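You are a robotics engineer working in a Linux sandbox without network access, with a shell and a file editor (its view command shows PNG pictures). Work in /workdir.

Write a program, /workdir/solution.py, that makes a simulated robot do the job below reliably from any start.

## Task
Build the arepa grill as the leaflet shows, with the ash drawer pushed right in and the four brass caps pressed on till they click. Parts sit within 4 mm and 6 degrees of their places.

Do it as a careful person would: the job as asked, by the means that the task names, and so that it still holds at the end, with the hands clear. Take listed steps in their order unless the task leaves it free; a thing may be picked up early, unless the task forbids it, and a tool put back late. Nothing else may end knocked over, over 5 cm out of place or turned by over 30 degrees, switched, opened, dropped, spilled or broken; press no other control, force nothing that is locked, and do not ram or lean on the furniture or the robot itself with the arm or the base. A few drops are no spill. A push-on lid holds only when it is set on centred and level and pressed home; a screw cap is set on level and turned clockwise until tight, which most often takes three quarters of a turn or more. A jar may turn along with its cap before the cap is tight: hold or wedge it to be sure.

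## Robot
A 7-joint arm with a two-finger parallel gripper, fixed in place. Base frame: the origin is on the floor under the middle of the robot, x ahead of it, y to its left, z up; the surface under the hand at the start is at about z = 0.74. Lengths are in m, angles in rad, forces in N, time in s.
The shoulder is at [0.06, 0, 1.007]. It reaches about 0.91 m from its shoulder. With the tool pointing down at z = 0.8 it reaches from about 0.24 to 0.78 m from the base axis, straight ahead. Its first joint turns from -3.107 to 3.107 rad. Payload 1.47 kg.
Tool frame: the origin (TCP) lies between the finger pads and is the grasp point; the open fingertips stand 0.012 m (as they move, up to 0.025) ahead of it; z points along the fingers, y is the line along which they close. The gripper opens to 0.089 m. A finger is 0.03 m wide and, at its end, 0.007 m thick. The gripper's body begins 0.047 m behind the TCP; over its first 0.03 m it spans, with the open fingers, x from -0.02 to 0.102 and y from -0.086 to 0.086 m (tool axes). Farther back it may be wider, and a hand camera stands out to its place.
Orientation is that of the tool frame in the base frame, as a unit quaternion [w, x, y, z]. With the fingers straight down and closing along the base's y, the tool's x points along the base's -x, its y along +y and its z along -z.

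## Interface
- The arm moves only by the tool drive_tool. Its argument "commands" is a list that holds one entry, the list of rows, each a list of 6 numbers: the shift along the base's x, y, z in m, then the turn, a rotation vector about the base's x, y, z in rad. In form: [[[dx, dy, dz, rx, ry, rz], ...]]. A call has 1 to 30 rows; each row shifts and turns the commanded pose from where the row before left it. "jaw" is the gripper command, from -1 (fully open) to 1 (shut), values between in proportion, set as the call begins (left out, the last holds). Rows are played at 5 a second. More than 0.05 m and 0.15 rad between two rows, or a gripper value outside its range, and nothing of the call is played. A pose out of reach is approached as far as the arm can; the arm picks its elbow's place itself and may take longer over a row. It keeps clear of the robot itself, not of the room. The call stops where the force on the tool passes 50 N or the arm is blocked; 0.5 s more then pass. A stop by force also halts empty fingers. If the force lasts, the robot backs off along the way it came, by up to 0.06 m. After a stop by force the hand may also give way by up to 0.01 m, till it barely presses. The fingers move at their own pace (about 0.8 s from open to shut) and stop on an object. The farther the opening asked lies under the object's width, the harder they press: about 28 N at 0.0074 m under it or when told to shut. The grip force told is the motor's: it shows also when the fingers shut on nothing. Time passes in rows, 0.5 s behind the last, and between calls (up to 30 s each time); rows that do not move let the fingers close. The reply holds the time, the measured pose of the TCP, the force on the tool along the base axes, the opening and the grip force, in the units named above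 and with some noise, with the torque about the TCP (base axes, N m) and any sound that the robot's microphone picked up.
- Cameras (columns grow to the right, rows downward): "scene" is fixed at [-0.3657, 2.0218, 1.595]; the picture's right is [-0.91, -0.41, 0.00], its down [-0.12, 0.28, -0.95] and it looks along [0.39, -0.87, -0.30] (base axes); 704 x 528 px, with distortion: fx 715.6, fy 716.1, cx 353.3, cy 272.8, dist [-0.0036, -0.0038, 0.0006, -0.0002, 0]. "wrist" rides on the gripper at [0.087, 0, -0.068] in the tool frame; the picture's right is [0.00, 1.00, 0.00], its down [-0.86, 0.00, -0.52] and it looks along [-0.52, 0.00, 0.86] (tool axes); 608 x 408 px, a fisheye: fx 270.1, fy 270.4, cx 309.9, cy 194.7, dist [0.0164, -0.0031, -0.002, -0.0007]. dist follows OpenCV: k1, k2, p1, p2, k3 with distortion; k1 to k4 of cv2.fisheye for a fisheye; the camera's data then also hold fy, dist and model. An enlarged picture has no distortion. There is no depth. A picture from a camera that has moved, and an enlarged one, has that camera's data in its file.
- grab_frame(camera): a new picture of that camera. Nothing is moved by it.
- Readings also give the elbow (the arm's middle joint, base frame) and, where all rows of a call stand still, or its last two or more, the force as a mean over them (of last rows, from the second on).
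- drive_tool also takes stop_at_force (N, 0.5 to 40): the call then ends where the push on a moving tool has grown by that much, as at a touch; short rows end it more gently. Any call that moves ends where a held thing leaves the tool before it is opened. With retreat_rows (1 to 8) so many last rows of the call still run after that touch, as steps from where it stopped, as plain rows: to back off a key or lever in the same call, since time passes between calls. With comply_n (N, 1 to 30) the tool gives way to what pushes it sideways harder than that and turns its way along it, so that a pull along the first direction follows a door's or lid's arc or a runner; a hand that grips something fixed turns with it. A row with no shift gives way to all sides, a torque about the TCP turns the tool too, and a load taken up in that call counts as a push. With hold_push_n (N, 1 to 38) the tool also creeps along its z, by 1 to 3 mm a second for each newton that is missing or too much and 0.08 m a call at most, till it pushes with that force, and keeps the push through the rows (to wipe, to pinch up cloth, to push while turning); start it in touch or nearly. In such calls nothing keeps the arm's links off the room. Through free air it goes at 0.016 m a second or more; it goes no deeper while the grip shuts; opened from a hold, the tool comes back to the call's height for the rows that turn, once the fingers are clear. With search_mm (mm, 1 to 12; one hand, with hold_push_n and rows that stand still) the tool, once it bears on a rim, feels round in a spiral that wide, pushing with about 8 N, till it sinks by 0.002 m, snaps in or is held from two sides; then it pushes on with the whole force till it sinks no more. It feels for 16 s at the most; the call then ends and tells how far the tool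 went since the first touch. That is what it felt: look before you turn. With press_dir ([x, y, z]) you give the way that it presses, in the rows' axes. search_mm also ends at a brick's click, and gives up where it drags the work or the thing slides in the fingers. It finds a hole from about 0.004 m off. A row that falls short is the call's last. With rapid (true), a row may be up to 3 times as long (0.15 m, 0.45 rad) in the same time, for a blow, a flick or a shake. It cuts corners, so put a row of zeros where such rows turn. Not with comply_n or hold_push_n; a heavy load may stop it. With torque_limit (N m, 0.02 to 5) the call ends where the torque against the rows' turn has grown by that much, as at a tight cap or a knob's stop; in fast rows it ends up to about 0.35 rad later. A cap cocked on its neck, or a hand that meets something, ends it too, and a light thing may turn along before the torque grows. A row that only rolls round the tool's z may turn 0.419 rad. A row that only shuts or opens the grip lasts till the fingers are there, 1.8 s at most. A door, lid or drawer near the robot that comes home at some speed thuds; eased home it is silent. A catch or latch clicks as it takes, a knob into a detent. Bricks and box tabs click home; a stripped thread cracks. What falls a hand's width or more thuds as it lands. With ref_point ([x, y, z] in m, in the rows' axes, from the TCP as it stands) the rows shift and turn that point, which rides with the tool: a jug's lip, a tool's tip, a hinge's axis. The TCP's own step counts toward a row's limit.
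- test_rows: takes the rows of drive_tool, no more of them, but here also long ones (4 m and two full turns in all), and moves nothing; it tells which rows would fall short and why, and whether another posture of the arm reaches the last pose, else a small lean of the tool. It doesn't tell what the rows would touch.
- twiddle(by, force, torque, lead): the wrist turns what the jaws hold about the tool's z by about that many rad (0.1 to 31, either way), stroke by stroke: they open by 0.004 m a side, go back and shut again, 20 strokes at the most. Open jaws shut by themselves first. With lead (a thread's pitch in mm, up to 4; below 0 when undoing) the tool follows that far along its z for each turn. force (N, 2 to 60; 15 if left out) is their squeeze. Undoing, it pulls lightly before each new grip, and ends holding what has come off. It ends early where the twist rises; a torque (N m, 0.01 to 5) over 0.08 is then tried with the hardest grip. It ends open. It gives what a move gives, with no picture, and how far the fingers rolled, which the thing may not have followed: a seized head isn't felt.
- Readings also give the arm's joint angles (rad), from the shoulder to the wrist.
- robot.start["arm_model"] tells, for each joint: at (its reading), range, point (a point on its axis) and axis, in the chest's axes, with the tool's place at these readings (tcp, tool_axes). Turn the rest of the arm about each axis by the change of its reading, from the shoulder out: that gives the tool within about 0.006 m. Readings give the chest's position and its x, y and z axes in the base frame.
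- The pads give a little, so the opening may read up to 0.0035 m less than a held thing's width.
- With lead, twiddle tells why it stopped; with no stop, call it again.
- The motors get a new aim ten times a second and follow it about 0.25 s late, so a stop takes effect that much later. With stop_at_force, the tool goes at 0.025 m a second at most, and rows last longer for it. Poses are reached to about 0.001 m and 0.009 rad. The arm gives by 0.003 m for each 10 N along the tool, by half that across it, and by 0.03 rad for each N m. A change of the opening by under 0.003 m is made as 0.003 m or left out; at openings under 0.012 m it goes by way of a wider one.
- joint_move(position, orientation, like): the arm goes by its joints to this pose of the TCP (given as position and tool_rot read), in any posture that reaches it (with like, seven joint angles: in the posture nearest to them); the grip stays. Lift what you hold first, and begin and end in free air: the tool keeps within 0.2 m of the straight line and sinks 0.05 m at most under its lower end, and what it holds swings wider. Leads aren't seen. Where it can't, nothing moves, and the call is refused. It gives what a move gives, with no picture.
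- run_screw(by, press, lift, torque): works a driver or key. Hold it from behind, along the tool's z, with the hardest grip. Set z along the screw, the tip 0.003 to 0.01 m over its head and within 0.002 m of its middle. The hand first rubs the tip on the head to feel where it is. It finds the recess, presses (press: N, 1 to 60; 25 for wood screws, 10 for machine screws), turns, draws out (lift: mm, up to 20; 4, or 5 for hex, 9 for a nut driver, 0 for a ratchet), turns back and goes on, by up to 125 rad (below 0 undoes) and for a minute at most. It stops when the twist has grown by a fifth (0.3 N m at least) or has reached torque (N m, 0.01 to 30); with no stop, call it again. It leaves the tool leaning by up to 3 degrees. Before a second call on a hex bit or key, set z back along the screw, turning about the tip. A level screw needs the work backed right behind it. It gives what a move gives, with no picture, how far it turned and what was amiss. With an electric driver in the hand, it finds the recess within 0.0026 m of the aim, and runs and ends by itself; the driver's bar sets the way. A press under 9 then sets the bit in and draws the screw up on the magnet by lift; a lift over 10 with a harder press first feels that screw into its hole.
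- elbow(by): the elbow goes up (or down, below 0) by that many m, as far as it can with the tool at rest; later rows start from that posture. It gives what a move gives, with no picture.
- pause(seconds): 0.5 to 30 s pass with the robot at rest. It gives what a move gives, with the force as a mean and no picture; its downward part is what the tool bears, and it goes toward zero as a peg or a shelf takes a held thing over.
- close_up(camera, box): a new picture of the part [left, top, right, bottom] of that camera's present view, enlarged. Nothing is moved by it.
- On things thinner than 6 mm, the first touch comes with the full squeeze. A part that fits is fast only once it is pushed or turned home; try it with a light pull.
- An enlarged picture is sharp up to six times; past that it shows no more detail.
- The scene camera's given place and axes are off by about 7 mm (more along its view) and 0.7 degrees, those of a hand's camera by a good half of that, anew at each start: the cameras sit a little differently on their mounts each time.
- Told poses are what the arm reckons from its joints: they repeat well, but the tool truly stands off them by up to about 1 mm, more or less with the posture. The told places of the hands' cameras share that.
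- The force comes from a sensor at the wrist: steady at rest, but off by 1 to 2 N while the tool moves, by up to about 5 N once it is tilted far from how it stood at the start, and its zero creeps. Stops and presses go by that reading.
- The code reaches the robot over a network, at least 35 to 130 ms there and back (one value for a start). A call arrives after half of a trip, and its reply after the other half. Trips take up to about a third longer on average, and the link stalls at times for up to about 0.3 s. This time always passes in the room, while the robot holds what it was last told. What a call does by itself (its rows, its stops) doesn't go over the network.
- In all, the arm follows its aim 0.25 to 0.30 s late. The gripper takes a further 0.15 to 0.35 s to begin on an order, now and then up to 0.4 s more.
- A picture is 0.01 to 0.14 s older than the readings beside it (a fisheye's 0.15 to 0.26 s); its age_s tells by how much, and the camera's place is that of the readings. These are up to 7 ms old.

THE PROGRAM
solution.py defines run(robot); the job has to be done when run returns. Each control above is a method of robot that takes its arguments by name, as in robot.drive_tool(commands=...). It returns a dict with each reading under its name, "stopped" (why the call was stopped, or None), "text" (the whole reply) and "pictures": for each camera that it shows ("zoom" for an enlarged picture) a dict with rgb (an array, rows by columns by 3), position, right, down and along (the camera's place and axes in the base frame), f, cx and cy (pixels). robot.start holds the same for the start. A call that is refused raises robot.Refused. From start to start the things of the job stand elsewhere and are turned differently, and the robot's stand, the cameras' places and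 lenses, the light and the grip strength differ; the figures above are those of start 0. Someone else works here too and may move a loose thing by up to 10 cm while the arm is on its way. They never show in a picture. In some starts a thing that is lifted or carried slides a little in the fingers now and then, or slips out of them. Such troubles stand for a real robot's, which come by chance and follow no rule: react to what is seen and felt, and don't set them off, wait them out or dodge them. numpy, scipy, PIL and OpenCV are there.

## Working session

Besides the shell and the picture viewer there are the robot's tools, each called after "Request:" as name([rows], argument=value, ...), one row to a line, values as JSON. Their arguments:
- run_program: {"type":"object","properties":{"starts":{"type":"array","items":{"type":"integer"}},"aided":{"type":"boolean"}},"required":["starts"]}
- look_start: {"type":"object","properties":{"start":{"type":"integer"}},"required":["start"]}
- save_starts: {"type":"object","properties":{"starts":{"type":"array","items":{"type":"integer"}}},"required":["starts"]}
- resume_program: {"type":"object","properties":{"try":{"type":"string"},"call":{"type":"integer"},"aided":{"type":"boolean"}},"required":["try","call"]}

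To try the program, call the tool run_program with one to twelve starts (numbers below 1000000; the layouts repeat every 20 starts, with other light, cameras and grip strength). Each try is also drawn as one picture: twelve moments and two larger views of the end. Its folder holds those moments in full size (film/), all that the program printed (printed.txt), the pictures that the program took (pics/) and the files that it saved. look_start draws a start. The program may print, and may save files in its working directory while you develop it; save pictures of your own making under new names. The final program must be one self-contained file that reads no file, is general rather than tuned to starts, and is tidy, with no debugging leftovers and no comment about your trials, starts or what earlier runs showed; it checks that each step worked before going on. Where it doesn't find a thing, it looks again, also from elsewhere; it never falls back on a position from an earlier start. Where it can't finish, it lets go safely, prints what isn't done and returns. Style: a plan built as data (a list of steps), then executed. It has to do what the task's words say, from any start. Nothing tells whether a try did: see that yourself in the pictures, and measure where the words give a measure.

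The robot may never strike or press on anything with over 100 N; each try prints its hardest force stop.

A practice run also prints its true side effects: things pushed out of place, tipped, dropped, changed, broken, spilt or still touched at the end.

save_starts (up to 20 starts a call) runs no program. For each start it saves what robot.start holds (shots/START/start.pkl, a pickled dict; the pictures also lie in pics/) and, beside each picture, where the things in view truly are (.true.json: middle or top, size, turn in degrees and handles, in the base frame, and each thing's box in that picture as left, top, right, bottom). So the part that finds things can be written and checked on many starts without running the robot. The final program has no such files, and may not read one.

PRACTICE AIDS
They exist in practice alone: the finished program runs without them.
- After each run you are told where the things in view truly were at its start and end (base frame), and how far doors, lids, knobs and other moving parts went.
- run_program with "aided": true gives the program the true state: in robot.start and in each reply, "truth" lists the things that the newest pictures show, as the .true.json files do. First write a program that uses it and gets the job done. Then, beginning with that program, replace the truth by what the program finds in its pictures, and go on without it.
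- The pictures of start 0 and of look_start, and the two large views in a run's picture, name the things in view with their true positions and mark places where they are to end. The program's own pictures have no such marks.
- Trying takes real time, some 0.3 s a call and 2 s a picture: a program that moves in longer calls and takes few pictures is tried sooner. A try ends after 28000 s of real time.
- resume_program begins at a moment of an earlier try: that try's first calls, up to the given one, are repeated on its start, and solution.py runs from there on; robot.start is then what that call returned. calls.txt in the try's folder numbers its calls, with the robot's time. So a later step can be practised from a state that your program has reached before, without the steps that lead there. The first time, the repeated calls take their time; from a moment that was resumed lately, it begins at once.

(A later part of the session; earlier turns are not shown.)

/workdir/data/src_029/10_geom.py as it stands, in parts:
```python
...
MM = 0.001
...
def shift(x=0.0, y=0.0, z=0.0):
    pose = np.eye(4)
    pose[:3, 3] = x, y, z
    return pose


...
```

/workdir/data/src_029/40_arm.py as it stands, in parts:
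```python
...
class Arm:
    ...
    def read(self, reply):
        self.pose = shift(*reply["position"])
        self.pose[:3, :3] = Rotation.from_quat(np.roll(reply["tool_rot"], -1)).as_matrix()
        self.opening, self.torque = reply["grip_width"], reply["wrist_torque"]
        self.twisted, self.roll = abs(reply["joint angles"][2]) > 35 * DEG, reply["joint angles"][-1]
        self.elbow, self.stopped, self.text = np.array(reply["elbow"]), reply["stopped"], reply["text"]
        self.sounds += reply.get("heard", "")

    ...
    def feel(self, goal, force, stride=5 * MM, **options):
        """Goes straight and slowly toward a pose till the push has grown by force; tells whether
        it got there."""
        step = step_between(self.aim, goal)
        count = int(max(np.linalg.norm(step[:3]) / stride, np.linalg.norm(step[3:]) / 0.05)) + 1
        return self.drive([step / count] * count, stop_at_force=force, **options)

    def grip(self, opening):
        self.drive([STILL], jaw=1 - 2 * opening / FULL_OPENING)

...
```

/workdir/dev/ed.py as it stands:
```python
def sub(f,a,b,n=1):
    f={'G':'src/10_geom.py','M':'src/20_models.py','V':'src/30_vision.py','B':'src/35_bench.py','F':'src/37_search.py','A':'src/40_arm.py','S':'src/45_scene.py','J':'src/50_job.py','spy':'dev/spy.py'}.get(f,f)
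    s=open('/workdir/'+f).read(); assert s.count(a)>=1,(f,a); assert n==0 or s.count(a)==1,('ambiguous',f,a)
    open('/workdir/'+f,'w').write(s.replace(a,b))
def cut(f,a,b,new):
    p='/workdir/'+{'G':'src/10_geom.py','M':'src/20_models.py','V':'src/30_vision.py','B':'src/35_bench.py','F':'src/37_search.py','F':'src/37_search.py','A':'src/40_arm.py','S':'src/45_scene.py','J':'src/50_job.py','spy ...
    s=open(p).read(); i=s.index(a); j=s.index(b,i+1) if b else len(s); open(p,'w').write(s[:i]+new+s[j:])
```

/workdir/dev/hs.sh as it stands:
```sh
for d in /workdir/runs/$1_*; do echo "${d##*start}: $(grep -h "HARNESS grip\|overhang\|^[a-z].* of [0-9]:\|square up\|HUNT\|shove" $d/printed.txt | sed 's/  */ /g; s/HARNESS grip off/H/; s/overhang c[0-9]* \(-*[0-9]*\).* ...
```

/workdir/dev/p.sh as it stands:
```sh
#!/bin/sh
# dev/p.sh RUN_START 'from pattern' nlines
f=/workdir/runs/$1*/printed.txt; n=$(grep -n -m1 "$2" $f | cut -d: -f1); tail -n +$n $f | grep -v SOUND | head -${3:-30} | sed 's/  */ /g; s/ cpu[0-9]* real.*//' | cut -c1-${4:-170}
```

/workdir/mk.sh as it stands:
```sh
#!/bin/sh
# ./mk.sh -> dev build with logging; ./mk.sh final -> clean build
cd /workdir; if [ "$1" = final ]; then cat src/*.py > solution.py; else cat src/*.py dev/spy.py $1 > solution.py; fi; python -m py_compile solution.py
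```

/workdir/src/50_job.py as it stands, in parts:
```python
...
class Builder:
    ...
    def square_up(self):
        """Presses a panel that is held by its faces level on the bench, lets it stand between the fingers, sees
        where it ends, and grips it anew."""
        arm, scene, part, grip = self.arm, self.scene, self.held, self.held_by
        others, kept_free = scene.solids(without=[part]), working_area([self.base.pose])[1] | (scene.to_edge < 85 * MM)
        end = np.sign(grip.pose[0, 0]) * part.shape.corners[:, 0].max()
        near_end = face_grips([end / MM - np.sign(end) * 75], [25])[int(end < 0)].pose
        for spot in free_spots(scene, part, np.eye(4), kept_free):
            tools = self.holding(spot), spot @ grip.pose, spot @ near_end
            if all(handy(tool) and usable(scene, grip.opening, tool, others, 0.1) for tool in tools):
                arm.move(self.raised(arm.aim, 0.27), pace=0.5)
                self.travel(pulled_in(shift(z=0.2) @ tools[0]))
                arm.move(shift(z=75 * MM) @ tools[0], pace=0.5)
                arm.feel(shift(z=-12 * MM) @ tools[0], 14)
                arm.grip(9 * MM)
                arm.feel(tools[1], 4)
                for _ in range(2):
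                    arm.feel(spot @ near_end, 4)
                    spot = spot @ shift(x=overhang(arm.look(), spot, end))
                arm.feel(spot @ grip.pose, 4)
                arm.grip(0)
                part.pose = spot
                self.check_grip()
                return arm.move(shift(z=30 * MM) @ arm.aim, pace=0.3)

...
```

Request:
run_program(starts=[208,212,218,221,223,226,230,234], aided=true)

```text
start 208: the program ran to its end; ended at 946 s after 452 calls; force stops 0; side effects: none; picture: runs/032_start208/film.png
truly, at the start (base frame, m): grill base middle [0.49, -0.055, 0.757], turned -175.0 degrees; grooved corner post middle [0.385, 0.24, 0.813], turned -90.0 degrees; grooved corner post middle [0.385, 0.186, 0.813], turned -90.0 degrees; grooved corner post middle [0.385, 0.132, 0.813], turned -90.0 degrees; grooved corner post middle [0.385, 0.078, 0.813], turned -90.0 degrees; notched side panel middle [0.639, 0.165, 0.797], turned -90.0 degrees; ledged end panel middle [0.534, 0.165, 0.797], turned -90.0 degrees; notched side panel middle [0.589, 0.165, 0.797], turned -90.0 degrees; ledged end panel middle [0.481, 0.165, 0.797], turned -90.0 degrees; ash drawer middle [0.693, -0.515, 0.749], turned -57.0 degrees; charcoal grate middle [0.575, -0.264, 0.762], turned 18.0 degrees; grill bar middle [0.349, -0.518, 0.765], turned 0.0 degrees; grill bar middle [0.377, -0.518, 0.765], turned 0.0 degrees; grill bar middle [0.403, -0.518, 0.765], turned 0.0 degrees; grill bar middle [0.431, -0.518, 0.765], turned 0.0 degrees; grill bar middle [0.459, -0.518, 0.765], turned 0.0 degrees
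truly, at the end (base frame, m): grill base middle [0.556, -0.128, 0.757], turned -81.0 degrees; grooved corner post middle [0.503, -0.243, 0.815], turned -81.0 degrees; grooved corner post middle [0.47, -0.036, 0.815], turned -80.0 degrees; grooved corner post middle [0.642, -0.221, 0.815], turned -81.0 degrees; grooved corner post middle [0.608, -0.013, 0.815], turned -81.0 degrees; notched side panel middle [0.487, -0.14, 0.821], turned 99.0 degrees; ledged end panel middle [0.573, -0.232, 0.821], turned -171.0 degrees; notched side panel middle [0.624, -0.117, 0.821], turned 99.0 degrees; ledged end panel middle [0.539, -0.024, 0.821], turned -171.0 degrees; ash drawer middle [0.693, -0.515, 0.749], turned -57.0 degrees; charcoal grate middle [0.611, -0.369, 0.762], turned 17.0 degrees; grill bar middle [0.349, -0.518, 0.765], turned 0.0 degrees; grill bar middle [0.377, -0.518, 0.765], turned 0.0 degrees; grill bar middle [0.403, -0.518, 0.765], turned 0.0 degrees; grill bar middle [0.431, -0.518, 0.765], turned 0.0 degrees; grill bar middle [0.459, -0.518, 0.765], turned 0.0 degrees
                                                                                                                                                                                                                                                                                                                                                                                                                                                                                                                                                                                                                                                                                                                                                                                                                                                                                                                                                                                                                                                                                                                                                                                                                                                                                                                                            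                                                                                                                                                                                                                                                                                                                                                                                                                                                                                                                                                                                                                                                                                                                                                                                                                                                                                                                                                                                                                                                                                                                                                                                                                   END c452 t946 cpu123 real1232 rss486

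start 212: the program ran to its end; ended at 655 s after 330 calls; force stops 0; side effects: none; picture: runs/032_start212/film.png
truly, at the start (base frame, m): grill base middle [0.531, -0.077, 0.757], turned -135.0 degrees; grooved corner post middle [0.385, 0.29, 0.813], turned -90.0 degrees; grooved corner post middle [0.385, 0.236, 0.813], turned -90.0 degrees; grooved corner post middle [0.385, 0.182, 0.813], turned -90.0 degrees; grooved corner post middle [0.385, 0.128, 0.813], turned -90.0 degrees; notched side panel middle [0.639, 0.215, 0.797], turned -90.0 degrees; ledged end panel middle [0.534, 0.215, 0.797], turned -90.0 degrees; notched side panel middle [0.589, 0.215, 0.797], turned -90.0 degrees; ledged end panel middle [0.481, 0.215, 0.797], turned -90.0 degrees; ash drawer middle [0.674, -0.531, 0.749], turned 55.0 degrees; charcoal grate middle [0.565, -0.315, 0.762], turned 0.0 degrees; grill bar middle [0.349, -0.468, 0.765], turned 0.0 degrees; grill bar middle [0.377, -0.468, 0.765], turned 0.0 degrees; grill bar middle [0.403, -0.468, 0.765], turned 0.0 degrees; grill bar middle [0.431, -0.468, 0.765], turned 0.0 degrees; grill bar middle [0.459, -0.468, 0.765], turned 0.0 degrees
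truly, at the end (base frame, m): grill base middle [0.546, -0.087, 0.757], turned -74.0 degrees; grooved corner post middle [0.508, -0.207, 0.815], turned -74.0 degrees; grooved corner post middle [0.45, -0.006, 0.815], turned -74.0 degrees; grooved corner post middle [0.643, -0.168, 0.815], turned -75.0 degrees; grooved corner post middle [0.585, 0.034, 0.815], turned -74.0 degrees; notched side panel middle [0.48, -0.107, 0.821], turned 106.0 degrees; ledged end panel middle [0.575, -0.188, 0.821], turned -164.0 degrees; notched side panel middle [0.614, -0.067, 0.821], turned 106.0 degrees; ledged end panel middle [0.518, 0.015, 0.821], turned -164.0 degrees; ash drawer middle [0.674, -0.531, 0.749], turned 55.0 degrees; charcoal grate middle [0.565, -0.315, 0.762], turned 0.0 degrees; grill bar middle [0.349, -0.468, 0.765], turned 0.0 degrees; grill bar middle [0.377, -0.468, 0.765], turned 0.0 degrees; grill bar middle [0.403, -0.468, 0.765], turned 0.0 degrees; grill bar middle [0.431, -0.468, 0.765], turned 0.0 degrees; grill bar middle [0.459, -0.468, 0.765], turned 0.0 degrees
                                                                                                                                                                                                                                                                                                                                                                                                                                                                                                                                                                                                                                                                                                                                                                                                                                                                                                                                                                                                                                                                                                                                                                                                                                                                                                                                              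                                                                                                                                                                                                                                                                                                                                                                                                                                                                                                                                                                                                                                                                                                                                                                                                                                                                                                                                                                                                                                                                                                                                                                                                                   END c330 t655 cpu73 real899 rss459

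start 218: the program ran to its end; ended at 638 s after 325 calls; force stops 0; side effects: none; picture: runs/032_start218/film.png
truly, at the start (base frame, m): grill base middle [0.704, -0.039, 0.757], turned 106.0 degrees; grooved corner post middle [0.535, 0.34, 0.813], turned -90.0 degrees; grooved corner post middle [0.535, 0.286, 0.813], turned -90.0 degrees; grooved corner post middle [0.535, 0.232, 0.813], turned -90.0 degrees; grooved corner post middle [0.535, 0.178, 0.813], turned -90.0 degrees; notched side panel middle [0.789, 0.265, 0.797], turned -90.0 degrees; ledged end panel middle [0.684, 0.265, 0.797], turned -90.0 degrees; notched side panel middle [0.739, 0.265, 0.797], turned -90.0 degrees; ledged end panel middle [0.631, 0.265, 0.797], turned -90.0 degrees; ash drawer middle [0.808, -0.428, 0.749], turned -97.0 degrees; charcoal grate middle [0.699, -0.258, 0.762], turned -1.0 degrees; grill bar middle [0.499, -0.418, 0.765], turned 0.0 degrees; grill bar middle [0.527, -0.418, 0.765], turned 0.0 degrees; grill bar middle [0.553, -0.418, 0.765], turned 0.0 degrees; grill bar middle [0.581, -0.418, 0.765], turned 0.0 degrees; grill bar middle [0.609, -0.418, 0.765], turned 0.0 degrees
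truly, at the end (base frame, m): grill base middle [0.596, -0.039, 0.757], turned -73.0 degrees; grooved corner post middle [0.56, -0.16, 0.815], turned -73.0 degrees; grooved corner post middle [0.498, 0.04, 0.815], turned -73.0 degrees; grooved corner post middle [0.694, -0.118, 0.815], turned -74.0 degrees; grooved corner post middle [0.631, 0.082, 0.815], turned -73.0 degrees; notched side panel middle [0.529, -0.061, 0.821], turned -73.0 degrees; ledged end panel middle [0.627, -0.139, 0.821], turned -162.0 degrees; notched side panel middle [0.662, -0.018, 0.821], turned 107.0 degrees; ledged end panel middle [0.564, 0.062, 0.821], turned -163.0 degrees; ash drawer middle [0.808, -0.428, 0.749], turned -97.0 degrees; charcoal grate middle [0.699, -0.258, 0.762], turned -1.0 degrees; grill bar middle [0.499, -0.418, 0.765], turned 0.0 degrees; grill bar middle [0.527, -0.418, 0.765], turned 0.0 degrees; grill bar middle [0.553, -0.418, 0.765], turned 0.0 degrees; grill bar middle [0.581, -0.418, 0.765], turned 0.0 degrees; grill bar middle [0.609, -0.418, 0.765], turned 0.0 degrees
                                                                                                                                                                                                                                                                                                                                                                                                                                                                                                                                                                                                                                                                                                                                                                                                                                                                                                                                                                                                                                                                                                                                                                                                                                                                                                                                              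                                                                                                                                                                                                                                                                                                                                                                                                                                                                                                                                                                                                                                                                                                                                                                                                                                                                                                                                                                                                                                                                                                                                                                                                                   END c325 t638 cpu53 real880 rss294

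start 221: the program ran to its end; ended at 649 s after 319 calls; force stops 0; side effects: none; picture: runs/032_start221/film.png
truly, at the start (base frame, m): grill base middle [0.617, -0.081, 0.757], turned 103.0 degrees; grooved corner post middle [0.485, 0.29, 0.813], turned -90.0 degrees; grooved corner post middle [0.485, 0.236, 0.813], turned -90.0 degrees; grooved corner post middle [0.485, 0.182, 0.813], turned -90.0 degrees; grooved corner post middle [0.485, 0.128, 0.813], turned -90.0 degrees; notched side panel middle [0.739, 0.215, 0.797], turned -90.0 degrees; ledged end panel middle [0.634, 0.215, 0.797], turned -90.0 degrees; notched side panel middle [0.689, 0.215, 0.797], turned -90.0 degrees; ledged end panel middle [0.581, 0.215, 0.797], turned -90.0 degrees; ash drawer middle [0.747, -0.527, 0.749], turned 50.0 degrees; charcoal grate middle [0.691, -0.304, 0.762], turned 0.0 degrees; grill bar middle [0.449, -0.468, 0.765], turned 0.0 degrees; grill bar middle [0.477, -0.468, 0.765], turned 0.0 degrees; grill bar middle [0.503, -0.468, 0.765], turned 0.0 degrees; grill bar middle [0.531, -0.468, 0.765], turned 0.0 degrees; grill bar middle [0.559, -0.468, 0.765], turned 0.0 degrees
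truly, at the end (base frame, m): grill base middle [0.573, -0.088, 0.757], turned -55.0 degrees; grooved corner post middle [0.575, -0.215, 0.815], turned -145.0 degrees; grooved corner post middle [0.455, -0.042, 0.815], turned -55.0 degrees; grooved corner post middle [0.69, -0.134, 0.815], turned -145.0 degrees; grooved corner post middle [0.57, 0.038, 0.815], turned -55.0 degrees; notched side panel middle [0.516, -0.129, 0.821], turned 125.0 degrees; ledged end panel middle [0.632, -0.175, 0.821], turned -145.0 degrees; notched side panel middle [0.631, -0.049, 0.821], turned 125.0 degrees; ledged end panel middle [0.513, -0.002, 0.821], turned -145.0 degrees; ash drawer middle [0.747, -0.527, 0.749], turned 50.0 degrees; charcoal grate middle [0.691, -0.304, 0.762], turned 0.0 degrees; grill bar middle [0.449, -0.468, 0.765], turned 0.0 degrees; grill bar middle [0.477, -0.468, 0.765], turned 0.0 degrees; grill bar middle [0.503, -0.468, 0.765], turned 0.0 degrees; grill bar middle [0.531, -0.468, 0.765], turned 0.0 degrees; grill bar middle [0.559, -0.468, 0.765], turned 0.0 degrees
                                                                                                                                                                                                                                                                                                                                                                                                                                                                                                                                                                                                                                                                                                                                                                                                                                                                                                                                                                                                                                                                                                                                                                                                                                                                                                                                           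                                                                                                                                                                                                                                                                                                                                                                                                                                                                                                                                                                                                                                                                                                                                                                                                                                                                                                                                                                                                                                                                                                                                                                                                                      END c319 t649 cpu56 real890 rss301

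start 223: the program ran to its end; ended at 741 s after 380 calls; force stops 0; side effects: none; picture: runs/032_start223/film.png
truly, at the start (base frame, m): grill base middle [0.566, -0.021, 0.757], turned -153.0 degrees; grooved corner post middle [0.435, 0.34, 0.813], turned -90.0 degrees; grooved corner post middle [0.435, 0.286, 0.813], turned -90.0 degrees; grooved corner post middle [0.435, 0.232, 0.813], turned -90.0 degrees; grooved corner post middle [0.435, 0.178, 0.813], turned -90.0 degrees; notched side panel middle [0.689, 0.265, 0.797], turned -90.0 degrees; ledged end panel middle [0.584, 0.265, 0.797], turned -90.0 degrees; notched side panel middle [0.639, 0.265, 0.797], turned -90.0 degrees; ledged end panel middle [0.531, 0.265, 0.797], turned -90.0 degrees; ash drawer middle [0.804, -0.43, 0.749], turned -100.0 degrees; charcoal grate middle [0.637, -0.248, 0.762], turned -8.0 degrees; grill bar middle [0.399, -0.418, 0.765], turned 0.0 degrees; grill bar middle [0.427, -0.418, 0.765], turned 0.0 degrees; grill bar middle [0.453, -0.418, 0.765], turned 0.0 degrees; grill bar middle [0.481, -0.418, 0.765], turned 0.0 degrees; grill bar middle [0.509, -0.418, 0.765], turned 0.0 degrees
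truly, at the end (base frame, m): grill base middle [0.56, -0.031, 0.757], turned -67.0 degrees; grooved corner post middle [0.536, -0.155, 0.815], turned -68.0 degrees; grooved corner post middle [0.455, 0.039, 0.815], turned -68.0 degrees; grooved corner post middle [0.666, -0.101, 0.815], turned -67.0 degrees; grooved corner post middle [0.584, 0.093, 0.815], turned -67.0 degrees; notched side panel middle [0.496, -0.058, 0.821], turned 113.0 degrees; ledged end panel middle [0.601, -0.128, 0.821], turned -157.0 degrees; notched side panel middle [0.625, -0.004, 0.821], turned 113.0 degrees; ledged end panel middle [0.52, 0.066, 0.821], turned -157.0 degrees; ash drawer middle [0.804, -0.43, 0.749], turned -100.0 degrees; charcoal grate middle [0.67, -0.25, 0.762], turned 22.0 degrees; grill bar middle [0.399, -0.418, 0.765], turned 0.0 degrees; grill bar middle [0.427, -0.418, 0.765], turned 0.0 degrees; grill bar middle [0.453, -0.418, 0.765], turned 0.0 degrees; grill bar middle [0.481, -0.418, 0.765], turned 0.0 degrees; grill bar middle [0.509, -0.418, 0.765], turned 0.0 degrees
                                                                                                                                                                                                                                                                                                                                                                                                                                                                                                                                                                                                                                                                                                                                                                                                                                                                                                                                                                                                                                                                                                                                                                                                                                                                                                                                               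                                                                                                                                                                                                                                                                                                                                                                                                                                                                                                                                                                                                                                                                                                                                                                                                                                                                                                                                                                                                                                                                                                                                                                                                                 END c380 t741 cpu61 real1006 rss292

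start 226: the program ran to its end; ended at 620 s after 308 calls; force stops 0; side effects: none; picture: runs/032_start226/film.png
truly, at the start (base frame, m): grill base middle [0.387, 0.029, 0.757], turned -88.0 degrees; grooved corner post middle [0.385, 0.39, 0.813], turned -90.0 degrees; grooved corner post middle [0.385, 0.336, 0.813], turned -90.0 degrees; grooved corner post middle [0.385, 0.282, 0.813], turned -90.0 degrees; grooved corner post middle [0.385, 0.228, 0.813], turned -90.0 degrees; notched side panel middle [0.639, 0.315, 0.797], turned -90.0 degrees; ledged end panel middle [0.534, 0.315, 0.797], turned -90.0 degrees; notched side panel middle [0.589, 0.315, 0.797], turned -90.0 degrees; ledged end panel middle [0.481, 0.315, 0.797], turned -90.0 degrees; ash drawer middle [0.633, -0.408, 0.749], turned -5.0 degrees; charcoal grate middle [0.623, -0.084, 0.762], turned -84.0 degrees; grill bar middle [0.349, -0.368, 0.765], turned 0.0 degrees; grill bar middle [0.377, -0.368, 0.765], turned 0.0 degrees; grill bar middle [0.403, -0.368, 0.765], turned 0.0 degrees; grill bar middle [0.431, -0.368, 0.765], turned 0.0 degrees; grill bar middle [0.459, -0.368, 0.765], turned 0.0 degrees
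truly, at the end (base frame, m): grill base middle [0.458, 0.016, 0.757], turned -46.0 degrees; grooved corner post middle [0.479, -0.108, 0.815], turned 134.0 degrees; grooved corner post middle [0.335, 0.044, 0.815], turned -136.0 degrees; grooved corner post middle [0.581, -0.011, 0.815], turned -48.0 degrees; grooved corner post middle [0.436, 0.141, 0.815], turned -46.0 degrees; notched side panel middle [0.407, -0.032, 0.821], turned 134.0 degrees; ledged end panel middle [0.53, -0.059, 0.821], turned -136.0 degrees; notched side panel middle [0.509, 0.064, 0.821], turned 133.0 degrees; ledged end panel middle [0.386, 0.093, 0.821], turned -136.0 degrees; ash drawer middle [0.633, -0.408, 0.749], turned -5.0 degrees; charcoal grate middle [0.592, -0.21, 0.762], turned -143.0 degrees; grill bar middle [0.349, -0.368, 0.765], turned 0.0 degrees; grill bar middle [0.377, -0.368, 0.765], turned 0.0 degrees; grill bar middle [0.403, -0.368, 0.765], turned 0.0 degrees; grill bar middle [0.431, -0.368, 0.765], turned 0.0 degrees; grill bar middle [0.459, -0.368, 0.765], turned 0.0 degrees
                                                                                                                                                                                                                                                                                                                                                                                                                                                                                                                                                                                                                                                                                                                                                                                                                                                                                                                                                                                                                                                                                                                                                                                                                                                                                                                                             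                                                                                                                                                                                                                                                                                                                                                                                                                                                                                                                                                                                                                                                                                                                                                                                                                                                                                                                                                                                                                                                                                                                                                                                                                    END c308 t620 cpu52 real818 rss284

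start 230: the program ran to its end; ended at 638 s after 324 calls; force stops 0; side effects: none; picture: runs/032_start230/film.png
truly, at the start (base frame, m): grill base middle [0.552, 0.105, 0.757], turned -24.0 degrees; grooved corner post middle [0.435, 0.44, 0.813], turned -90.0 degrees; grooved corner post middle [0.435, 0.386, 0.813], turned -90.0 degrees; grooved corner post middle [0.435, 0.332, 0.813], turned -90.0 degrees; grooved corner post middle [0.435, 0.278, 0.813], turned -90.0 degrees; notched side panel middle [0.689, 0.365, 0.797], turned -90.0 degrees; ledged end panel middle [0.584, 0.365, 0.797], turned -90.0 degrees; notched side panel middle [0.639, 0.365, 0.797], turned -90.0 degrees; ledged end panel middle [0.531, 0.365, 0.797], turned -90.0 degrees; ash drawer middle [0.677, -0.339, 0.749], turned 106.0 degrees; charcoal grate middle [0.649, -0.138, 0.762], turned -18.0 degrees; grill bar middle [0.399, -0.318, 0.765], turned 0.0 degrees; grill bar middle [0.427, -0.318, 0.765], turned 0.0 degrees; grill bar middle [0.453, -0.318, 0.765], turned 0.0 degrees; grill bar middle [0.481, -0.318, 0.765], turned 0.0 degrees; grill bar middle [0.509, -0.318, 0.765], turned 0.0 degrees
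truly, at the end (base frame, m): grill base middle [0.559, 0.075, 0.757], turned -107.0 degrees; grooved corner post middle [0.46, -0.004, 0.815], turned 163.0 degrees; grooved corner post middle [0.523, 0.196, 0.815], turned 162.0 degrees; grooved corner post middle [0.594, -0.046, 0.815], turned -107.0 degrees; grooved corner post middle [0.657, 0.155, 0.815], turned -108.0 degrees; notched side panel middle [0.491, 0.097, 0.821], turned -107.0 degrees; ledged end panel middle [0.528, -0.024, 0.821], turned 163.0 degrees; notched side panel middle [0.625, 0.055, 0.821], turned -107.0 degrees; ledged end panel middle [0.59, 0.176, 0.821], turned 163.0 degrees; ash drawer middle [0.677, -0.339, 0.749], turned 106.0 degrees; charcoal grate middle [0.67, -0.131, 0.762], turned -138.0 degrees; grill bar middle [0.399, -0.318, 0.765], turned 0.0 degrees; grill bar middle [0.427, -0.318, 0.765], turned 0.0 degrees; grill bar middle [0.453, -0.318, 0.765], turned 0.0 degrees; grill bar middle [0.481, -0.318, 0.765], turned 0.0 degrees; grill bar middle [0.509, -0.318, 0.765], turned 0.0 degrees
                                                                                                                                                                                                                                                                                                                                                                                                                                                                                                                                                                                                                                                                                                                                                                                                                                                                                                                                                                                                                                                                                                                                                                                                                                                                                                                                            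                                                                                                                                                                                                                                                                                                                                                                                                                                                                                                                                                                                                                                                                                                                                                                                                                                                                                                                                                                                                                                                                                                                                                                                                                     END c324 t638 cpu56 real855 rss300

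start 234: the program ran to its end; ended at 684 s after 345 calls; force stops 0; side effects: none; picture: runs/032_start234/film.png
truly, at the start (base frame, m): grill base middle [0.53, -0.059, 0.757], turned -89.0 degrees; grooved corner post middle [0.385, 0.29, 0.813], turned -90.0 degrees; grooved corner post middle [0.385, 0.236, 0.813], turned -90.0 degrees; grooved corner post middle [0.385, 0.182, 0.813], turned -90.0 degrees; grooved corner post middle [0.385, 0.128, 0.813], turned -90.0 degrees; notched side panel middle [0.639, 0.215, 0.797], turned -90.0 degrees; ledged end panel middle [0.534, 0.215, 0.797], turned -90.0 degrees; notched side panel middle [0.589, 0.215, 0.797], turned -90.0 degrees; ledged end panel middle [0.481, 0.215, 0.797], turned -90.0 degrees; ash drawer middle [0.757, -0.491, 0.749], turned -21.0 degrees; charcoal grate middle [0.571, -0.301, 0.762], turned 7.0 degrees; grill bar middle [0.349, -0.468, 0.765], turned 0.0 degrees; grill bar middle [0.377, -0.468, 0.765], turned 0.0 degrees; grill bar middle [0.403, -0.468, 0.765], turned 0.0 degrees; grill bar middle [0.431, -0.468, 0.765], turned 0.0 degrees; grill bar middle [0.459, -0.468, 0.765], turned 0.0 degrees
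truly, at the end (base frame, m): grill base middle [0.572, -0.075, 0.757], turned -77.0 degrees; grooved corner post middle [0.528, -0.193, 0.815], turned -77.0 degrees; grooved corner post middle [0.481, 0.012, 0.815], turned -76.0 degrees; grooved corner post middle [0.664, -0.161, 0.815], turned -77.0 degrees; grooved corner post middle [0.617, 0.044, 0.815], turned -77.0 degrees; notched side panel middle [0.505, -0.09, 0.821], turned 103.0 degrees; ledged end panel middle [0.597, -0.176, 0.821], turned -167.0 degrees; notched side panel middle [0.641, -0.059, 0.821], turned 103.0 degrees; ledged end panel middle [0.549, 0.028, 0.821], turned -167.0 degrees; ash drawer middle [0.757, -0.491, 0.749], turned -21.0 degrees; charcoal grate middle [0.571, -0.301, 0.762], turned 7.0 degrees; grill bar middle [0.349, -0.468, 0.765], turned 0.0 degrees; grill bar middle [0.377, -0.468, 0.765], turned 0.0 degrees; grill bar middle [0.403, -0.468, 0.765], turned 0.0 degrees; grill bar middle [0.431, -0.468, 0.765], turned 0.0 degrees; grill bar middle [0.459, -0.468, 0.765], turned 0.0 degrees
                                                                                                                                                                                                                                                                                                                                                                                                                                                                                                                                                                                                                                                                                                                                                                                                                                                                                                                                                                                                                                                                                                                                                                                                                                                                                                                                             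                                                                                                                                                                                                                                                                                                                                                                                                                                                                                                                                                                                                                                                                                                                                                                                                                                                                                                                                                                                                                                                                                                                                                                                                                    END c345 t684 cpu82 real923 rss457
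```

```bash
cd /workdir && sh dev/hs.sh 032; cp -r src data/src_032; ./mk.sh
```

```text
208:  HUNT; HUNT; H -11 3 14;JAM; sq c285; o-22; o-10; P slipped out of the fingers; HUNT; H 8 1 9;JAM; sq c349; o-12; o-1; H 17 3 7;JAM; sq c388; o-15; o0; H 8 8 6;JAM; sq c429; o-11; o0;
212:  HUNT; H -14 3 -9; P is not seen in the fingers; sq c234; o19; o-1; H -4 8 -12;SLID; sq c267; o-1; o0; H -18 3 5;JAM; sq c306; o18; o0;
218:  H -15 6 -0;JAM; sq c220; o16; o0; H 7 11 3;JAM; sq c281; o-8; o0;
221:  H -5 1 -2; H 3 4 -7;JAM; sq c241; o1; o0; H 5 6 -10;SLID; sq c275; o-1; o-1;
223:  H -20 9 -1;JAM; sq c243; o22; o-1; H 16 4 11;JAM; sq c281; o-22; o0;SLID; sq c296; o0; o0; H -5 5 -1; H -18 5 -3;JAM; sq c355; o19; o0;
226:  H 10 4 0;JAM; sq c250; o-9; o-1; H 13 1 -11;
230:  H 19 5 -13;SLID; sq c281; o-4; o1;
234:  HUNT; H -17 9 -4;JAM; sq c265; o18; o-1;
```

```bash
cd /workdir && dev/p.sh 032_start208 'HARNESS grip off -11' 12 200; grep -A12 -- "--27[89] \|--280 \|--281 " runs/032_start208/texts.txt | grep -i "^--\|position\|force\|grip_w\|stopp" | cut -c1-150 | head -5; awk '/^--28[5-9] |^--29[0-8] /{p=1} /^--299 /{p=0} p' runs/032_start208/texts.txt | grep -i "^--\|^position\|wrist_force\|grip_w\|torque" | tr '\n' ' ' | sed 's/--/\n--/g' | cut -c1-220
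```

```text
 HARNESS grip off -11 3 14
 s66 c280 side panel (held) sup 0.47>0.38>0.43>0.50/91 d[1.4 -0.1 -0.4][-0.8 -0.5 -0.4] vs truth [-0.6 -1.7 3.1] yaw 0.5 tilt 13 slid [-0.6 -0.4 2.7]
 s67 c280 base sup 0.83/441 d[0.1 0.1 0.0][0.0 0.0 0.0] vs truth [-0.8 -1.2 3.8] yaw 0.4 tilt 0
 c284 t599 at [623.8 -116.9 920.3] F[0.3 -0.1 -4.0] w2.6 touch 
side panel 1 of 2: the side panel did not go down
 square up c285
 c289 t612 at [410.7 -148.9 867.6] F[0.2 0.0 -4.1] w2.6 touch 
 overhang c293 -22 end 100
 overhang c295 -10 end 100
side panel 1 of 2: the side panel slipped out of the fingers
 HUNT side panel c298 t625 from [405 -118 787]
 views 3: 0.87 [368 -142 1] t90 | 0.65 [368 -142 1] t90 | 0.62 [375 -171 2] t90
--278 drive_tool {}
position: [0.6157, -0.0399, 1.0109]
wrist_force: [0.2, 0.3, -4.4]
grip_width: 0.0026
finger_force: 25.6

--285 drive_tool {'stop_at_force': 30} position: [0.6239, -0.1169, 0.972] wrist_force: [0.3, 0.0, -4.1] wrist_torque: [-0.01, 0.02, 0.01] grip_width: 0.0026 
--286 drive_tool {} position: [0.6238, -0.1167, 1.0373] wrist_force: [-0.1, -0.1, -3.9] wrist_torque: [0.0, -0.03, 0.01] grip_width: 0.0026 
--287 drive_tool {} position: [0.4097, -0.1487, 1.0255] wrist_force: [0.2, -0.1, -3.8] wrist_torque: [0.02, 0.01, 0.01] grip_width: 0.0026 
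--288 drive_tool {} position: [0.4093, -0.1489, 0.9009] wrist_force: [-0.1, 0.1, -3.6] wrist_torque: [-0.02, -0.03, 0.02] grip_width: 0.0026 
--289 drive_tool {'stop_at_force': 14} position: [0.4107, -0.1489, 0.8676] wrist_force: [0.2, 0.0, -4.1] wrist_torque: [0.0, 0.0, 0.01] grip_width: 0.0026 
--290 drive_tool {'jaw': 0.7972972972972973} position: [0.4094, -0.1492, 0.8684] wrist_force: [0.1, 0.2, 0.1] wrist_torque: [-0.02, 0.0, 0.02] grip_width: 0.0079 
--291 drive_tool {'stop_at_force': 4} position: [0.4084, -0.15, 0.8265] wrist_force: [0.3, 0.1, 0.1] wrist_torque: [0.0, 0.02, 0.01] grip_width: 0.0079 
--292 drive_tool {'stop_at_force': 4} position: [0.4123, -0.1744, 0.8328] wrist_force: [0.1, -0.5, -0.3] wrist_torque: [0.09, 0.01, -0.03] grip_width: 0.0079 
--293 grab_frame {'camera': 'wrist'} 
--294 drive_tool {'stop_at_force': 4} position: [0.4086, -0.1523, 0.8324] wrist_force: [0.1, -0.4, -0.2] wrist_torque: [0.09, 0.01, -0.02] grip_width: 0.0079 
--295 grab_frame {'camera': 'wrist'} 
--296 drive_tool {'stop_at_force': 4} position: [0.4035, -0.1184, 0.8272] wrist_force: [0.2, 0.0, 0.0] wrist_torque: [0.01, 0.02, 0.02] grip_width: 0.0079 
--297 drive_tool {'jaw': 1.0} position: [0.4035, -0.1185, 0.8272] wrist_force: [0.3, 0.1, 0.1] wrist_torque: [0.0, 0.03, 0.02] grip_width: 0.0 
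--298 drive_tool {'jaw': 0.4144144144144144} position: [0.4035, -0.1185, 0.8272] wrist_force: [0.1, 0.2, 0.0] wrist_torque: [-0.02, 0.01, 0.01] grip_width: 0.0261 
```

```bash
cd /workdir && python - <<'E'
exec(open('/workdir/dev/ed.py').read())
sub('J',"arm.feel(shift(z=-12 * MM) @ tools[0], 14)\n                arm.grip(9","arm.feel(shift(z=-12 * MM) @ tools[0], 4)\n                arm.grip(9")
sub('J','''"""Presses a panel that is held by its faces level on the bench, lets it stand between the fingers, sees
        where it ends, and grips it anew."""''','''"""Stands a panel that is held by its faces on the bench, lets it settle between the fingers, sees
        where it ends, and grips it anew."""''')
E
./mk.sh; cat dev/o.sh
```

```text
#!/bin/sh
# dev/o.sh RUN -> troubles per start
for d in /workdir/runs/$1_*; do echo "${d##*start}: $(grep -h "^[a-zA-Z]\|HARNESS" $d/printed.txt | sed 's/^Not done: \([^,]*\).*/NOT DONE \1/; s/ of [0-9]//; s/  HARNESS drop \([a-z]*\).*/H-\1/' | grep -v "harness drop" | uniq -c | sed 's/^ *1 //; s/^ *\([0-9]*\) /\1x /' | tr '\n' ';' | cut -c1-420) unfolds $(grep -c '^  unfold' $d/printed.txt)"; done
```

Request:
run_program(starts=[240,241,242,243,244,245,246,247,248,249,250,251])

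```text
start 240: the program ran to its end; ended at 1196 s after 592 calls; force stops 0; side effects: none; picture: runs/033_start240/film.png
truly, at the start (base frame, m): grill base middle [0.522, 0.043, 0.757], turned -161.0 degrees; grooved corner post middle [0.435, 0.39, 0.813], turned -90.0 degrees; grooved corner post middle [0.435, 0.336, 0.813], turned -90.0 degrees; grooved corner post middle [0.435, 0.282, 0.813], turned -90.0 degrees; grooved corner post middle [0.435, 0.228, 0.813], turned -90.0 degrees; notched side panel middle [0.689, 0.315, 0.797], turned -90.0 degrees; ledged end panel middle [0.584, 0.315, 0.797], turned -90.0 degrees; notched side panel middle [0.639, 0.315, 0.797], turned -90.0 degrees; ledged end panel middle [0.531, 0.315, 0.797], turned -90.0 degrees; ash drawer middle [0.724, -0.5, 0.749], turned 17.0 degrees; charcoal grate middle [0.643, -0.213, 0.762], turned 1.0 degrees; grill bar middle [0.399, -0.368, 0.765], turned 0.0 degrees; grill bar middle [0.427, -0.368, 0.765], turned 0.0 degrees; grill bar middle [0.453, -0.368, 0.765], turned 0.0 degrees; grill bar middle [0.481, -0.368, 0.765], turned 0.0 degrees; grill bar middle [0.509, -0.368, 0.765], turned 0.0 degrees
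truly, at the end (base frame, m): grill base middle [0.573, 0.017, 0.757], turned -63.0 degrees; grooved corner post middle [0.559, -0.108, 0.815], turned -153.0 degrees; grooved corner post middle [0.462, 0.078, 0.815], turned 117.0 degrees; grooved corner post middle [0.683, -0.044, 0.816], turned -63.0 degrees; grooved corner post middle [0.587, 0.143, 0.816], turned -63.0 degrees; notched side panel middle [0.51, -0.015, 0.821], turned 117.0 degrees; ledged end panel middle [0.622, -0.076, 0.821], turned -152.0 degrees; notched side panel middle [0.635, 0.05, 0.821], turned 117.0 degrees; ledged end panel middle [0.525, 0.111, 0.821], turned -153.0 degrees; ash drawer middle [0.558, 0.01, 0.761], turned -63.0 degrees; charcoal grate middle [0.574, 0.018, 0.828], turned 117.0 degrees; grill bar middle [0.539, 0.084, 0.863], turned 118.0 degrees; grill bar middle [0.553, 0.057, 0.863], turned 118.0 degrees; grill bar middle [0.567, 0.031, 0.863], turned 118.0 degrees; grill bar middle [0.58, 0.004, 0.863], turned 118.0 degrees; grill bar middle [0.594, -0.023, 0.863], turned 118.0 degrees
                                                                                                                                                                                                                                                                                                                                                                                                                                                                                                                                                                                                                                                                                                                                                                                                                                                                                                                                                                                                                                                                                                                                                                                                                                                                                                                                           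                                                                                                                                                                                                                                                                                                                                                                                                                                                                                                                                                                                                                                                                                                                                                                                                                                                                                                                                                                                                                                                                                                                                                                                                                   END c592 t1196 cpu111 real1565 rss518

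start 241: the program ran to its end; ended at 1147 s after 558 calls; force stops 0; side effects: none; picture: runs/033_start241/film.png
truly, at the start (base frame, m): grill base middle [0.617, -0.081, 0.757], turned 103.0 degrees; grooved corner post middle [0.485, 0.29, 0.813], turned -90.0 degrees; grooved corner post middle [0.485, 0.236, 0.813], turned -90.0 degrees; grooved corner post middle [0.485, 0.182, 0.813], turned -90.0 degrees; grooved corner post middle [0.485, 0.128, 0.813], turned -90.0 degrees; notched side panel middle [0.739, 0.215, 0.797], turned -90.0 degrees; ledged end panel middle [0.634, 0.215, 0.797], turned -90.0 degrees; notched side panel middle [0.689, 0.215, 0.797], turned -90.0 degrees; ledged end panel middle [0.581, 0.215, 0.797], turned -90.0 degrees; ash drawer middle [0.747, -0.527, 0.749], turned 50.0 degrees; charcoal grate middle [0.691, -0.304, 0.762], turned 0.0 degrees; grill bar middle [0.449, -0.468, 0.765], turned 0.0 degrees; grill bar middle [0.477, -0.468, 0.765], turned 0.0 degrees; grill bar middle [0.503, -0.468, 0.765], turned 0.0 degrees; grill bar middle [0.531, -0.468, 0.765], turned 0.0 degrees; grill bar middle [0.559, -0.468, 0.765], turned 0.0 degrees
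truly, at the end (base frame, m): grill base middle [0.564, -0.089, 0.757], turned -24.0 degrees; grooved corner post middle [0.632, -0.196, 0.816], turned -114.0 degrees; grooved corner post middle [0.44, -0.11, 0.815], turned -114.0 degrees; grooved corner post middle [0.689, -0.069, 0.815], turned -114.0 degrees; grooved corner post middle [0.497, 0.018, 0.815], turned -113.0 degrees; notched side panel middle [0.536, -0.153, 0.821], turned 155.0 degrees; ledged end panel middle [0.66, -0.133, 0.821], turned -114.0 degrees; notched side panel middle [0.594, -0.025, 0.821], turned 156.0 degrees; ledged end panel middle [0.468, -0.046, 0.821], turned -114.0 degrees; ash drawer middle [0.557, -0.104, 0.761], turned -24.0 degrees; charcoal grate middle [0.565, -0.089, 0.828], turned 156.0 degrees; grill bar middle [0.497, -0.06, 0.863], turned 156.0 degrees; grill bar middle [0.525, -0.071, 0.863], turned 156.0 degrees; grill bar middle [0.551, -0.084, 0.863], turned 156.0 degrees; grill bar middle [0.579, -0.095, 0.863], turned 156.0 degrees; grill bar middle [0.607, -0.107, 0.863], turned 156.0 degrees
                                                                                                                                                                                                                                                                                                                                                                                                                                                                                                                                                                                                                                                                                                                                                                                                                                                                                                                                                                                                                                                                                                                                                                                                                                                                                                                              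                                                                                                                                                                                                                                                                                                                                                                                                                                                                                                                                                                                                                                                                                                                                                                                                                                                                                                                                                                                                                                                                                                                                                                                                                                 END c558 t1147 cpu88 real1500 rss478

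start 242: the program ran to its end; ended at 1028 s after 489 calls; force stops 0; side effects: none; picture: runs/033_start242/film.png
truly, at the start (base frame, m): grill base middle [0.606, -0.088, 0.757], turned 91.0 degrees; grooved corner post middle [0.385, 0.29, 0.813], turned -90.0 degrees; grooved corner post middle [0.385, 0.236, 0.813], turned -90.0 degrees; grooved corner post middle [0.385, 0.182, 0.813], turned -90.0 degrees; grooved corner post middle [0.385, 0.128, 0.813], turned -90.0 degrees; notched side panel middle [0.639, 0.215, 0.797], turned -90.0 degrees; ledged end panel middle [0.534, 0.215, 0.797], turned -90.0 degrees; notched side panel middle [0.589, 0.215, 0.797], turned -90.0 degrees; ledged end panel middle [0.481, 0.215, 0.797], turned -90.0 degrees; ash drawer middle [0.67, -0.539, 0.749], turned -152.0 degrees; charcoal grate middle [0.584, -0.309, 0.762], turned 1.0 degrees; grill bar middle [0.349, -0.468, 0.765], turned 0.0 degrees; grill bar middle [0.377, -0.468, 0.765], turned 0.0 degrees; grill bar middle [0.403, -0.468, 0.765], turned 0.0 degrees; grill bar middle [0.431, -0.468, 0.765], turned 0.0 degrees; grill bar middle [0.459, -0.468, 0.765], turned 0.0 degrees
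truly, at the end (base frame, m): grill base middle [0.566, -0.078, 0.757], turned -72.0 degrees; grooved corner post middle [0.531, -0.2, 0.815], turned -72.0 degrees; grooved corner post middle [0.468, 0.0, 0.815], turned -73.0 degrees; grooved corner post middle [0.665, -0.157, 0.816], turned -73.0 degrees; grooved corner post middle [0.602, 0.043, 0.816], turned -72.0 degrees; notched side panel middle [0.5, -0.1, 0.821], turned 107.0 degrees; ledged end panel middle [0.599, -0.178, 0.821], turned -162.0 degrees; notched side panel middle [0.634, -0.057, 0.821], turned 107.0 degrees; ledged end panel middle [0.535, 0.022, 0.821], turned -162.0 degrees; ash drawer middle [0.551, -0.084, 0.761], turned -72.0 degrees; charcoal grate middle [0.568, -0.079, 0.828], turned 108.0 degrees; grill bar middle [0.545, -0.007, 0.863], turned 108.0 degrees; grill bar middle [0.554, -0.035, 0.863], turned 108.0 degrees; grill bar middle [0.563, -0.064, 0.863], turned 107.0 degrees; grill bar middle [0.572, -0.093, 0.863], turned 108.0 degrees; grill bar middle [0.581, -0.121, 0.863], turned 107.0 degrees
                                                                                                                                                                                                                                                                                                                                                                                                                                                                                                                                                                                                                                                                                                                                                                                                                                                                                                                                                                                                                                                                                                                                                                                                                                                                                                                                        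                                                                                                                                                                                                                                                                                                                                                                                                                                                                                                                                                                                                                                                                                                                                                                                                                                                                                                                                                                                                                                                                                                                                                                                                                       END c489 t1028 cpu86 real1384 rss504

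start 243: the program ran to its end; ended at 1108 s after 557 calls; force stops 0; side effects: none; picture: runs/033_start243/film.png
truly, at the start (base frame, m): grill base middle [0.566, -0.021, 0.757], turned -153.0 degrees; grooved corner post middle [0.435, 0.34, 0.813], turned -90.0 degrees; grooved corner post middle [0.435, 0.286, 0.813], turned -90.0 degrees; grooved corner post middle [0.435, 0.232, 0.813], turned -90.0 degrees; grooved corner post middle [0.435, 0.178, 0.813], turned -90.0 degrees; notched side panel middle [0.689, 0.265, 0.797], turned -90.0 degrees; ledged end panel middle [0.584, 0.265, 0.797], turned -90.0 degrees; notched side panel middle [0.639, 0.265, 0.797], turned -90.0 degrees; ledged end panel middle [0.531, 0.265, 0.797], turned -90.0 degrees; ash drawer middle [0.804, -0.43, 0.749], turned -100.0 degrees; charcoal grate middle [0.637, -0.248, 0.762], turned -8.0 degrees; grill bar middle [0.399, -0.418, 0.765], turned 0.0 degrees; grill bar middle [0.427, -0.418, 0.765], turned 0.0 degrees; grill bar middle [0.453, -0.418, 0.765], turned 0.0 degrees; grill bar middle [0.481, -0.418, 0.765], turned 0.0 degrees; grill bar middle [0.509, -0.418, 0.765], turned 0.0 degrees
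truly, at the end (base frame, m): grill base middle [0.542, -0.04, 0.757], turned -63.0 degrees; grooved corner post middle [0.527, -0.165, 0.815], turned -153.0 degrees; grooved corner post middle [0.432, 0.022, 0.815], turned -64.0 degrees; grooved corner post middle [0.652, -0.102, 0.816], turned -63.0 degrees; grooved corner post middle [0.557, 0.085, 0.815], turned -63.0 degrees; notched side panel middle [0.48, -0.072, 0.821], turned 117.0 degrees; ledged end panel middle [0.59, -0.134, 0.821], turned -153.0 degrees; notched side panel middle [0.605, -0.008, 0.821], turned 117.0 degrees; ledged end panel middle [0.496, 0.054, 0.821], turned -153.0 degrees; ash drawer middle [0.527, -0.047, 0.761], turned -63.0 degrees; charcoal grate middle [0.544, -0.04, 0.828], turned 117.0 degrees; grill bar middle [0.508, 0.026, 0.863], turned 117.0 degrees; grill bar middle [0.523, 0.0, 0.863], turned 117.0 degrees; grill bar middle [0.537, -0.026, 0.863], turned 117.0 degrees; grill bar middle [0.55, -0.053, 0.863], turned 116.0 degrees; grill bar middle [0.563, -0.08, 0.863], turned 117.0 degrees
                                                                                                                                                                                                                                                                                                                                                                                                                                                                                                                                                                                                                                                                                                                                                                                                                                                                                                                                                                                                                                                                                                                                                                                                                                                                                                                                         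                                                                                                                                                                                                                                                                                                                                                                                                                                                                                                                                                                                                                                                                                                                                                                                                                                                                                                                                                                                                                                                                                                                                                                                                                      END c557 t1108 cpu93 real1462 rss477

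start 244: the program ran to its end; ended at 1068 s after 525 calls; force stops 0; side effects: none; picture: runs/033_start244/film.png
truly, at the start (base frame, m): grill base middle [0.575, -0.02, 0.757], turned -86.0 degrees; grooved corner post middle [0.385, 0.34, 0.813], turned -90.0 degrees; grooved corner post middle [0.385, 0.286, 0.813], turned -90.0 degrees; grooved corner post middle [0.385, 0.232, 0.813], turned -90.0 degrees; grooved corner post middle [0.385, 0.178, 0.813], turned -90.0 degrees; notched side panel middle [0.639, 0.265, 0.797], turned -90.0 degrees; ledged end panel middle [0.534, 0.265, 0.797], turned -90.0 degrees; notched side panel middle [0.589, 0.265, 0.797], turned -90.0 degrees; ledged end panel middle [0.481, 0.265, 0.797], turned -90.0 degrees; ash drawer middle [0.679, -0.445, 0.749], turned -123.0 degrees; charcoal grate middle [0.58, -0.254, 0.762], turned 4.0 degrees; grill bar middle [0.349, -0.418, 0.765], turned 0.0 degrees; grill bar middle [0.377, -0.418, 0.765], turned 0.0 degrees; grill bar middle [0.403, -0.418, 0.765], turned 0.0 degrees; grill bar middle [0.431, -0.418, 0.765], turned 0.0 degrees; grill bar middle [0.459, -0.418, 0.765], turned 0.0 degrees
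truly, at the end (base frame, m): grill base middle [0.554, -0.019, 0.757], turned -28.0 degrees; grooved corner post middle [0.615, -0.13, 0.815], turned 152.0 degrees; grooved corner post middle [0.429, -0.032, 0.815], turned -118.0 degrees; grooved corner post middle [0.68, -0.006, 0.815], turned -28.0 degrees; grooved corner post middle [0.494, 0.092, 0.815], turned -118.0 degrees; notched side panel middle [0.523, -0.081, 0.821], turned 152.0 degrees; ledged end panel middle [0.648, -0.068, 0.821], turned -118.0 degrees; notched side panel middle [0.588, 0.043, 0.821], turned 152.0 degrees; ledged end panel middle [0.462, 0.031, 0.821], turned -118.0 degrees; ash drawer middle [0.548, -0.033, 0.761], turned -28.0 degrees; charcoal grate middle [0.556, -0.018, 0.828], turned 152.0 degrees; grill bar middle [0.49, 0.017, 0.863], turned 152.0 degrees; grill bar middle [0.516, 0.003, 0.863], turned 152.0 degrees; grill bar middle [0.542, -0.011, 0.863], turned 152.0 degrees; grill bar middle [0.568, -0.026, 0.863], turned 152.0 degrees; grill bar middle [0.595, -0.04, 0.863], turned 152.0 degrees
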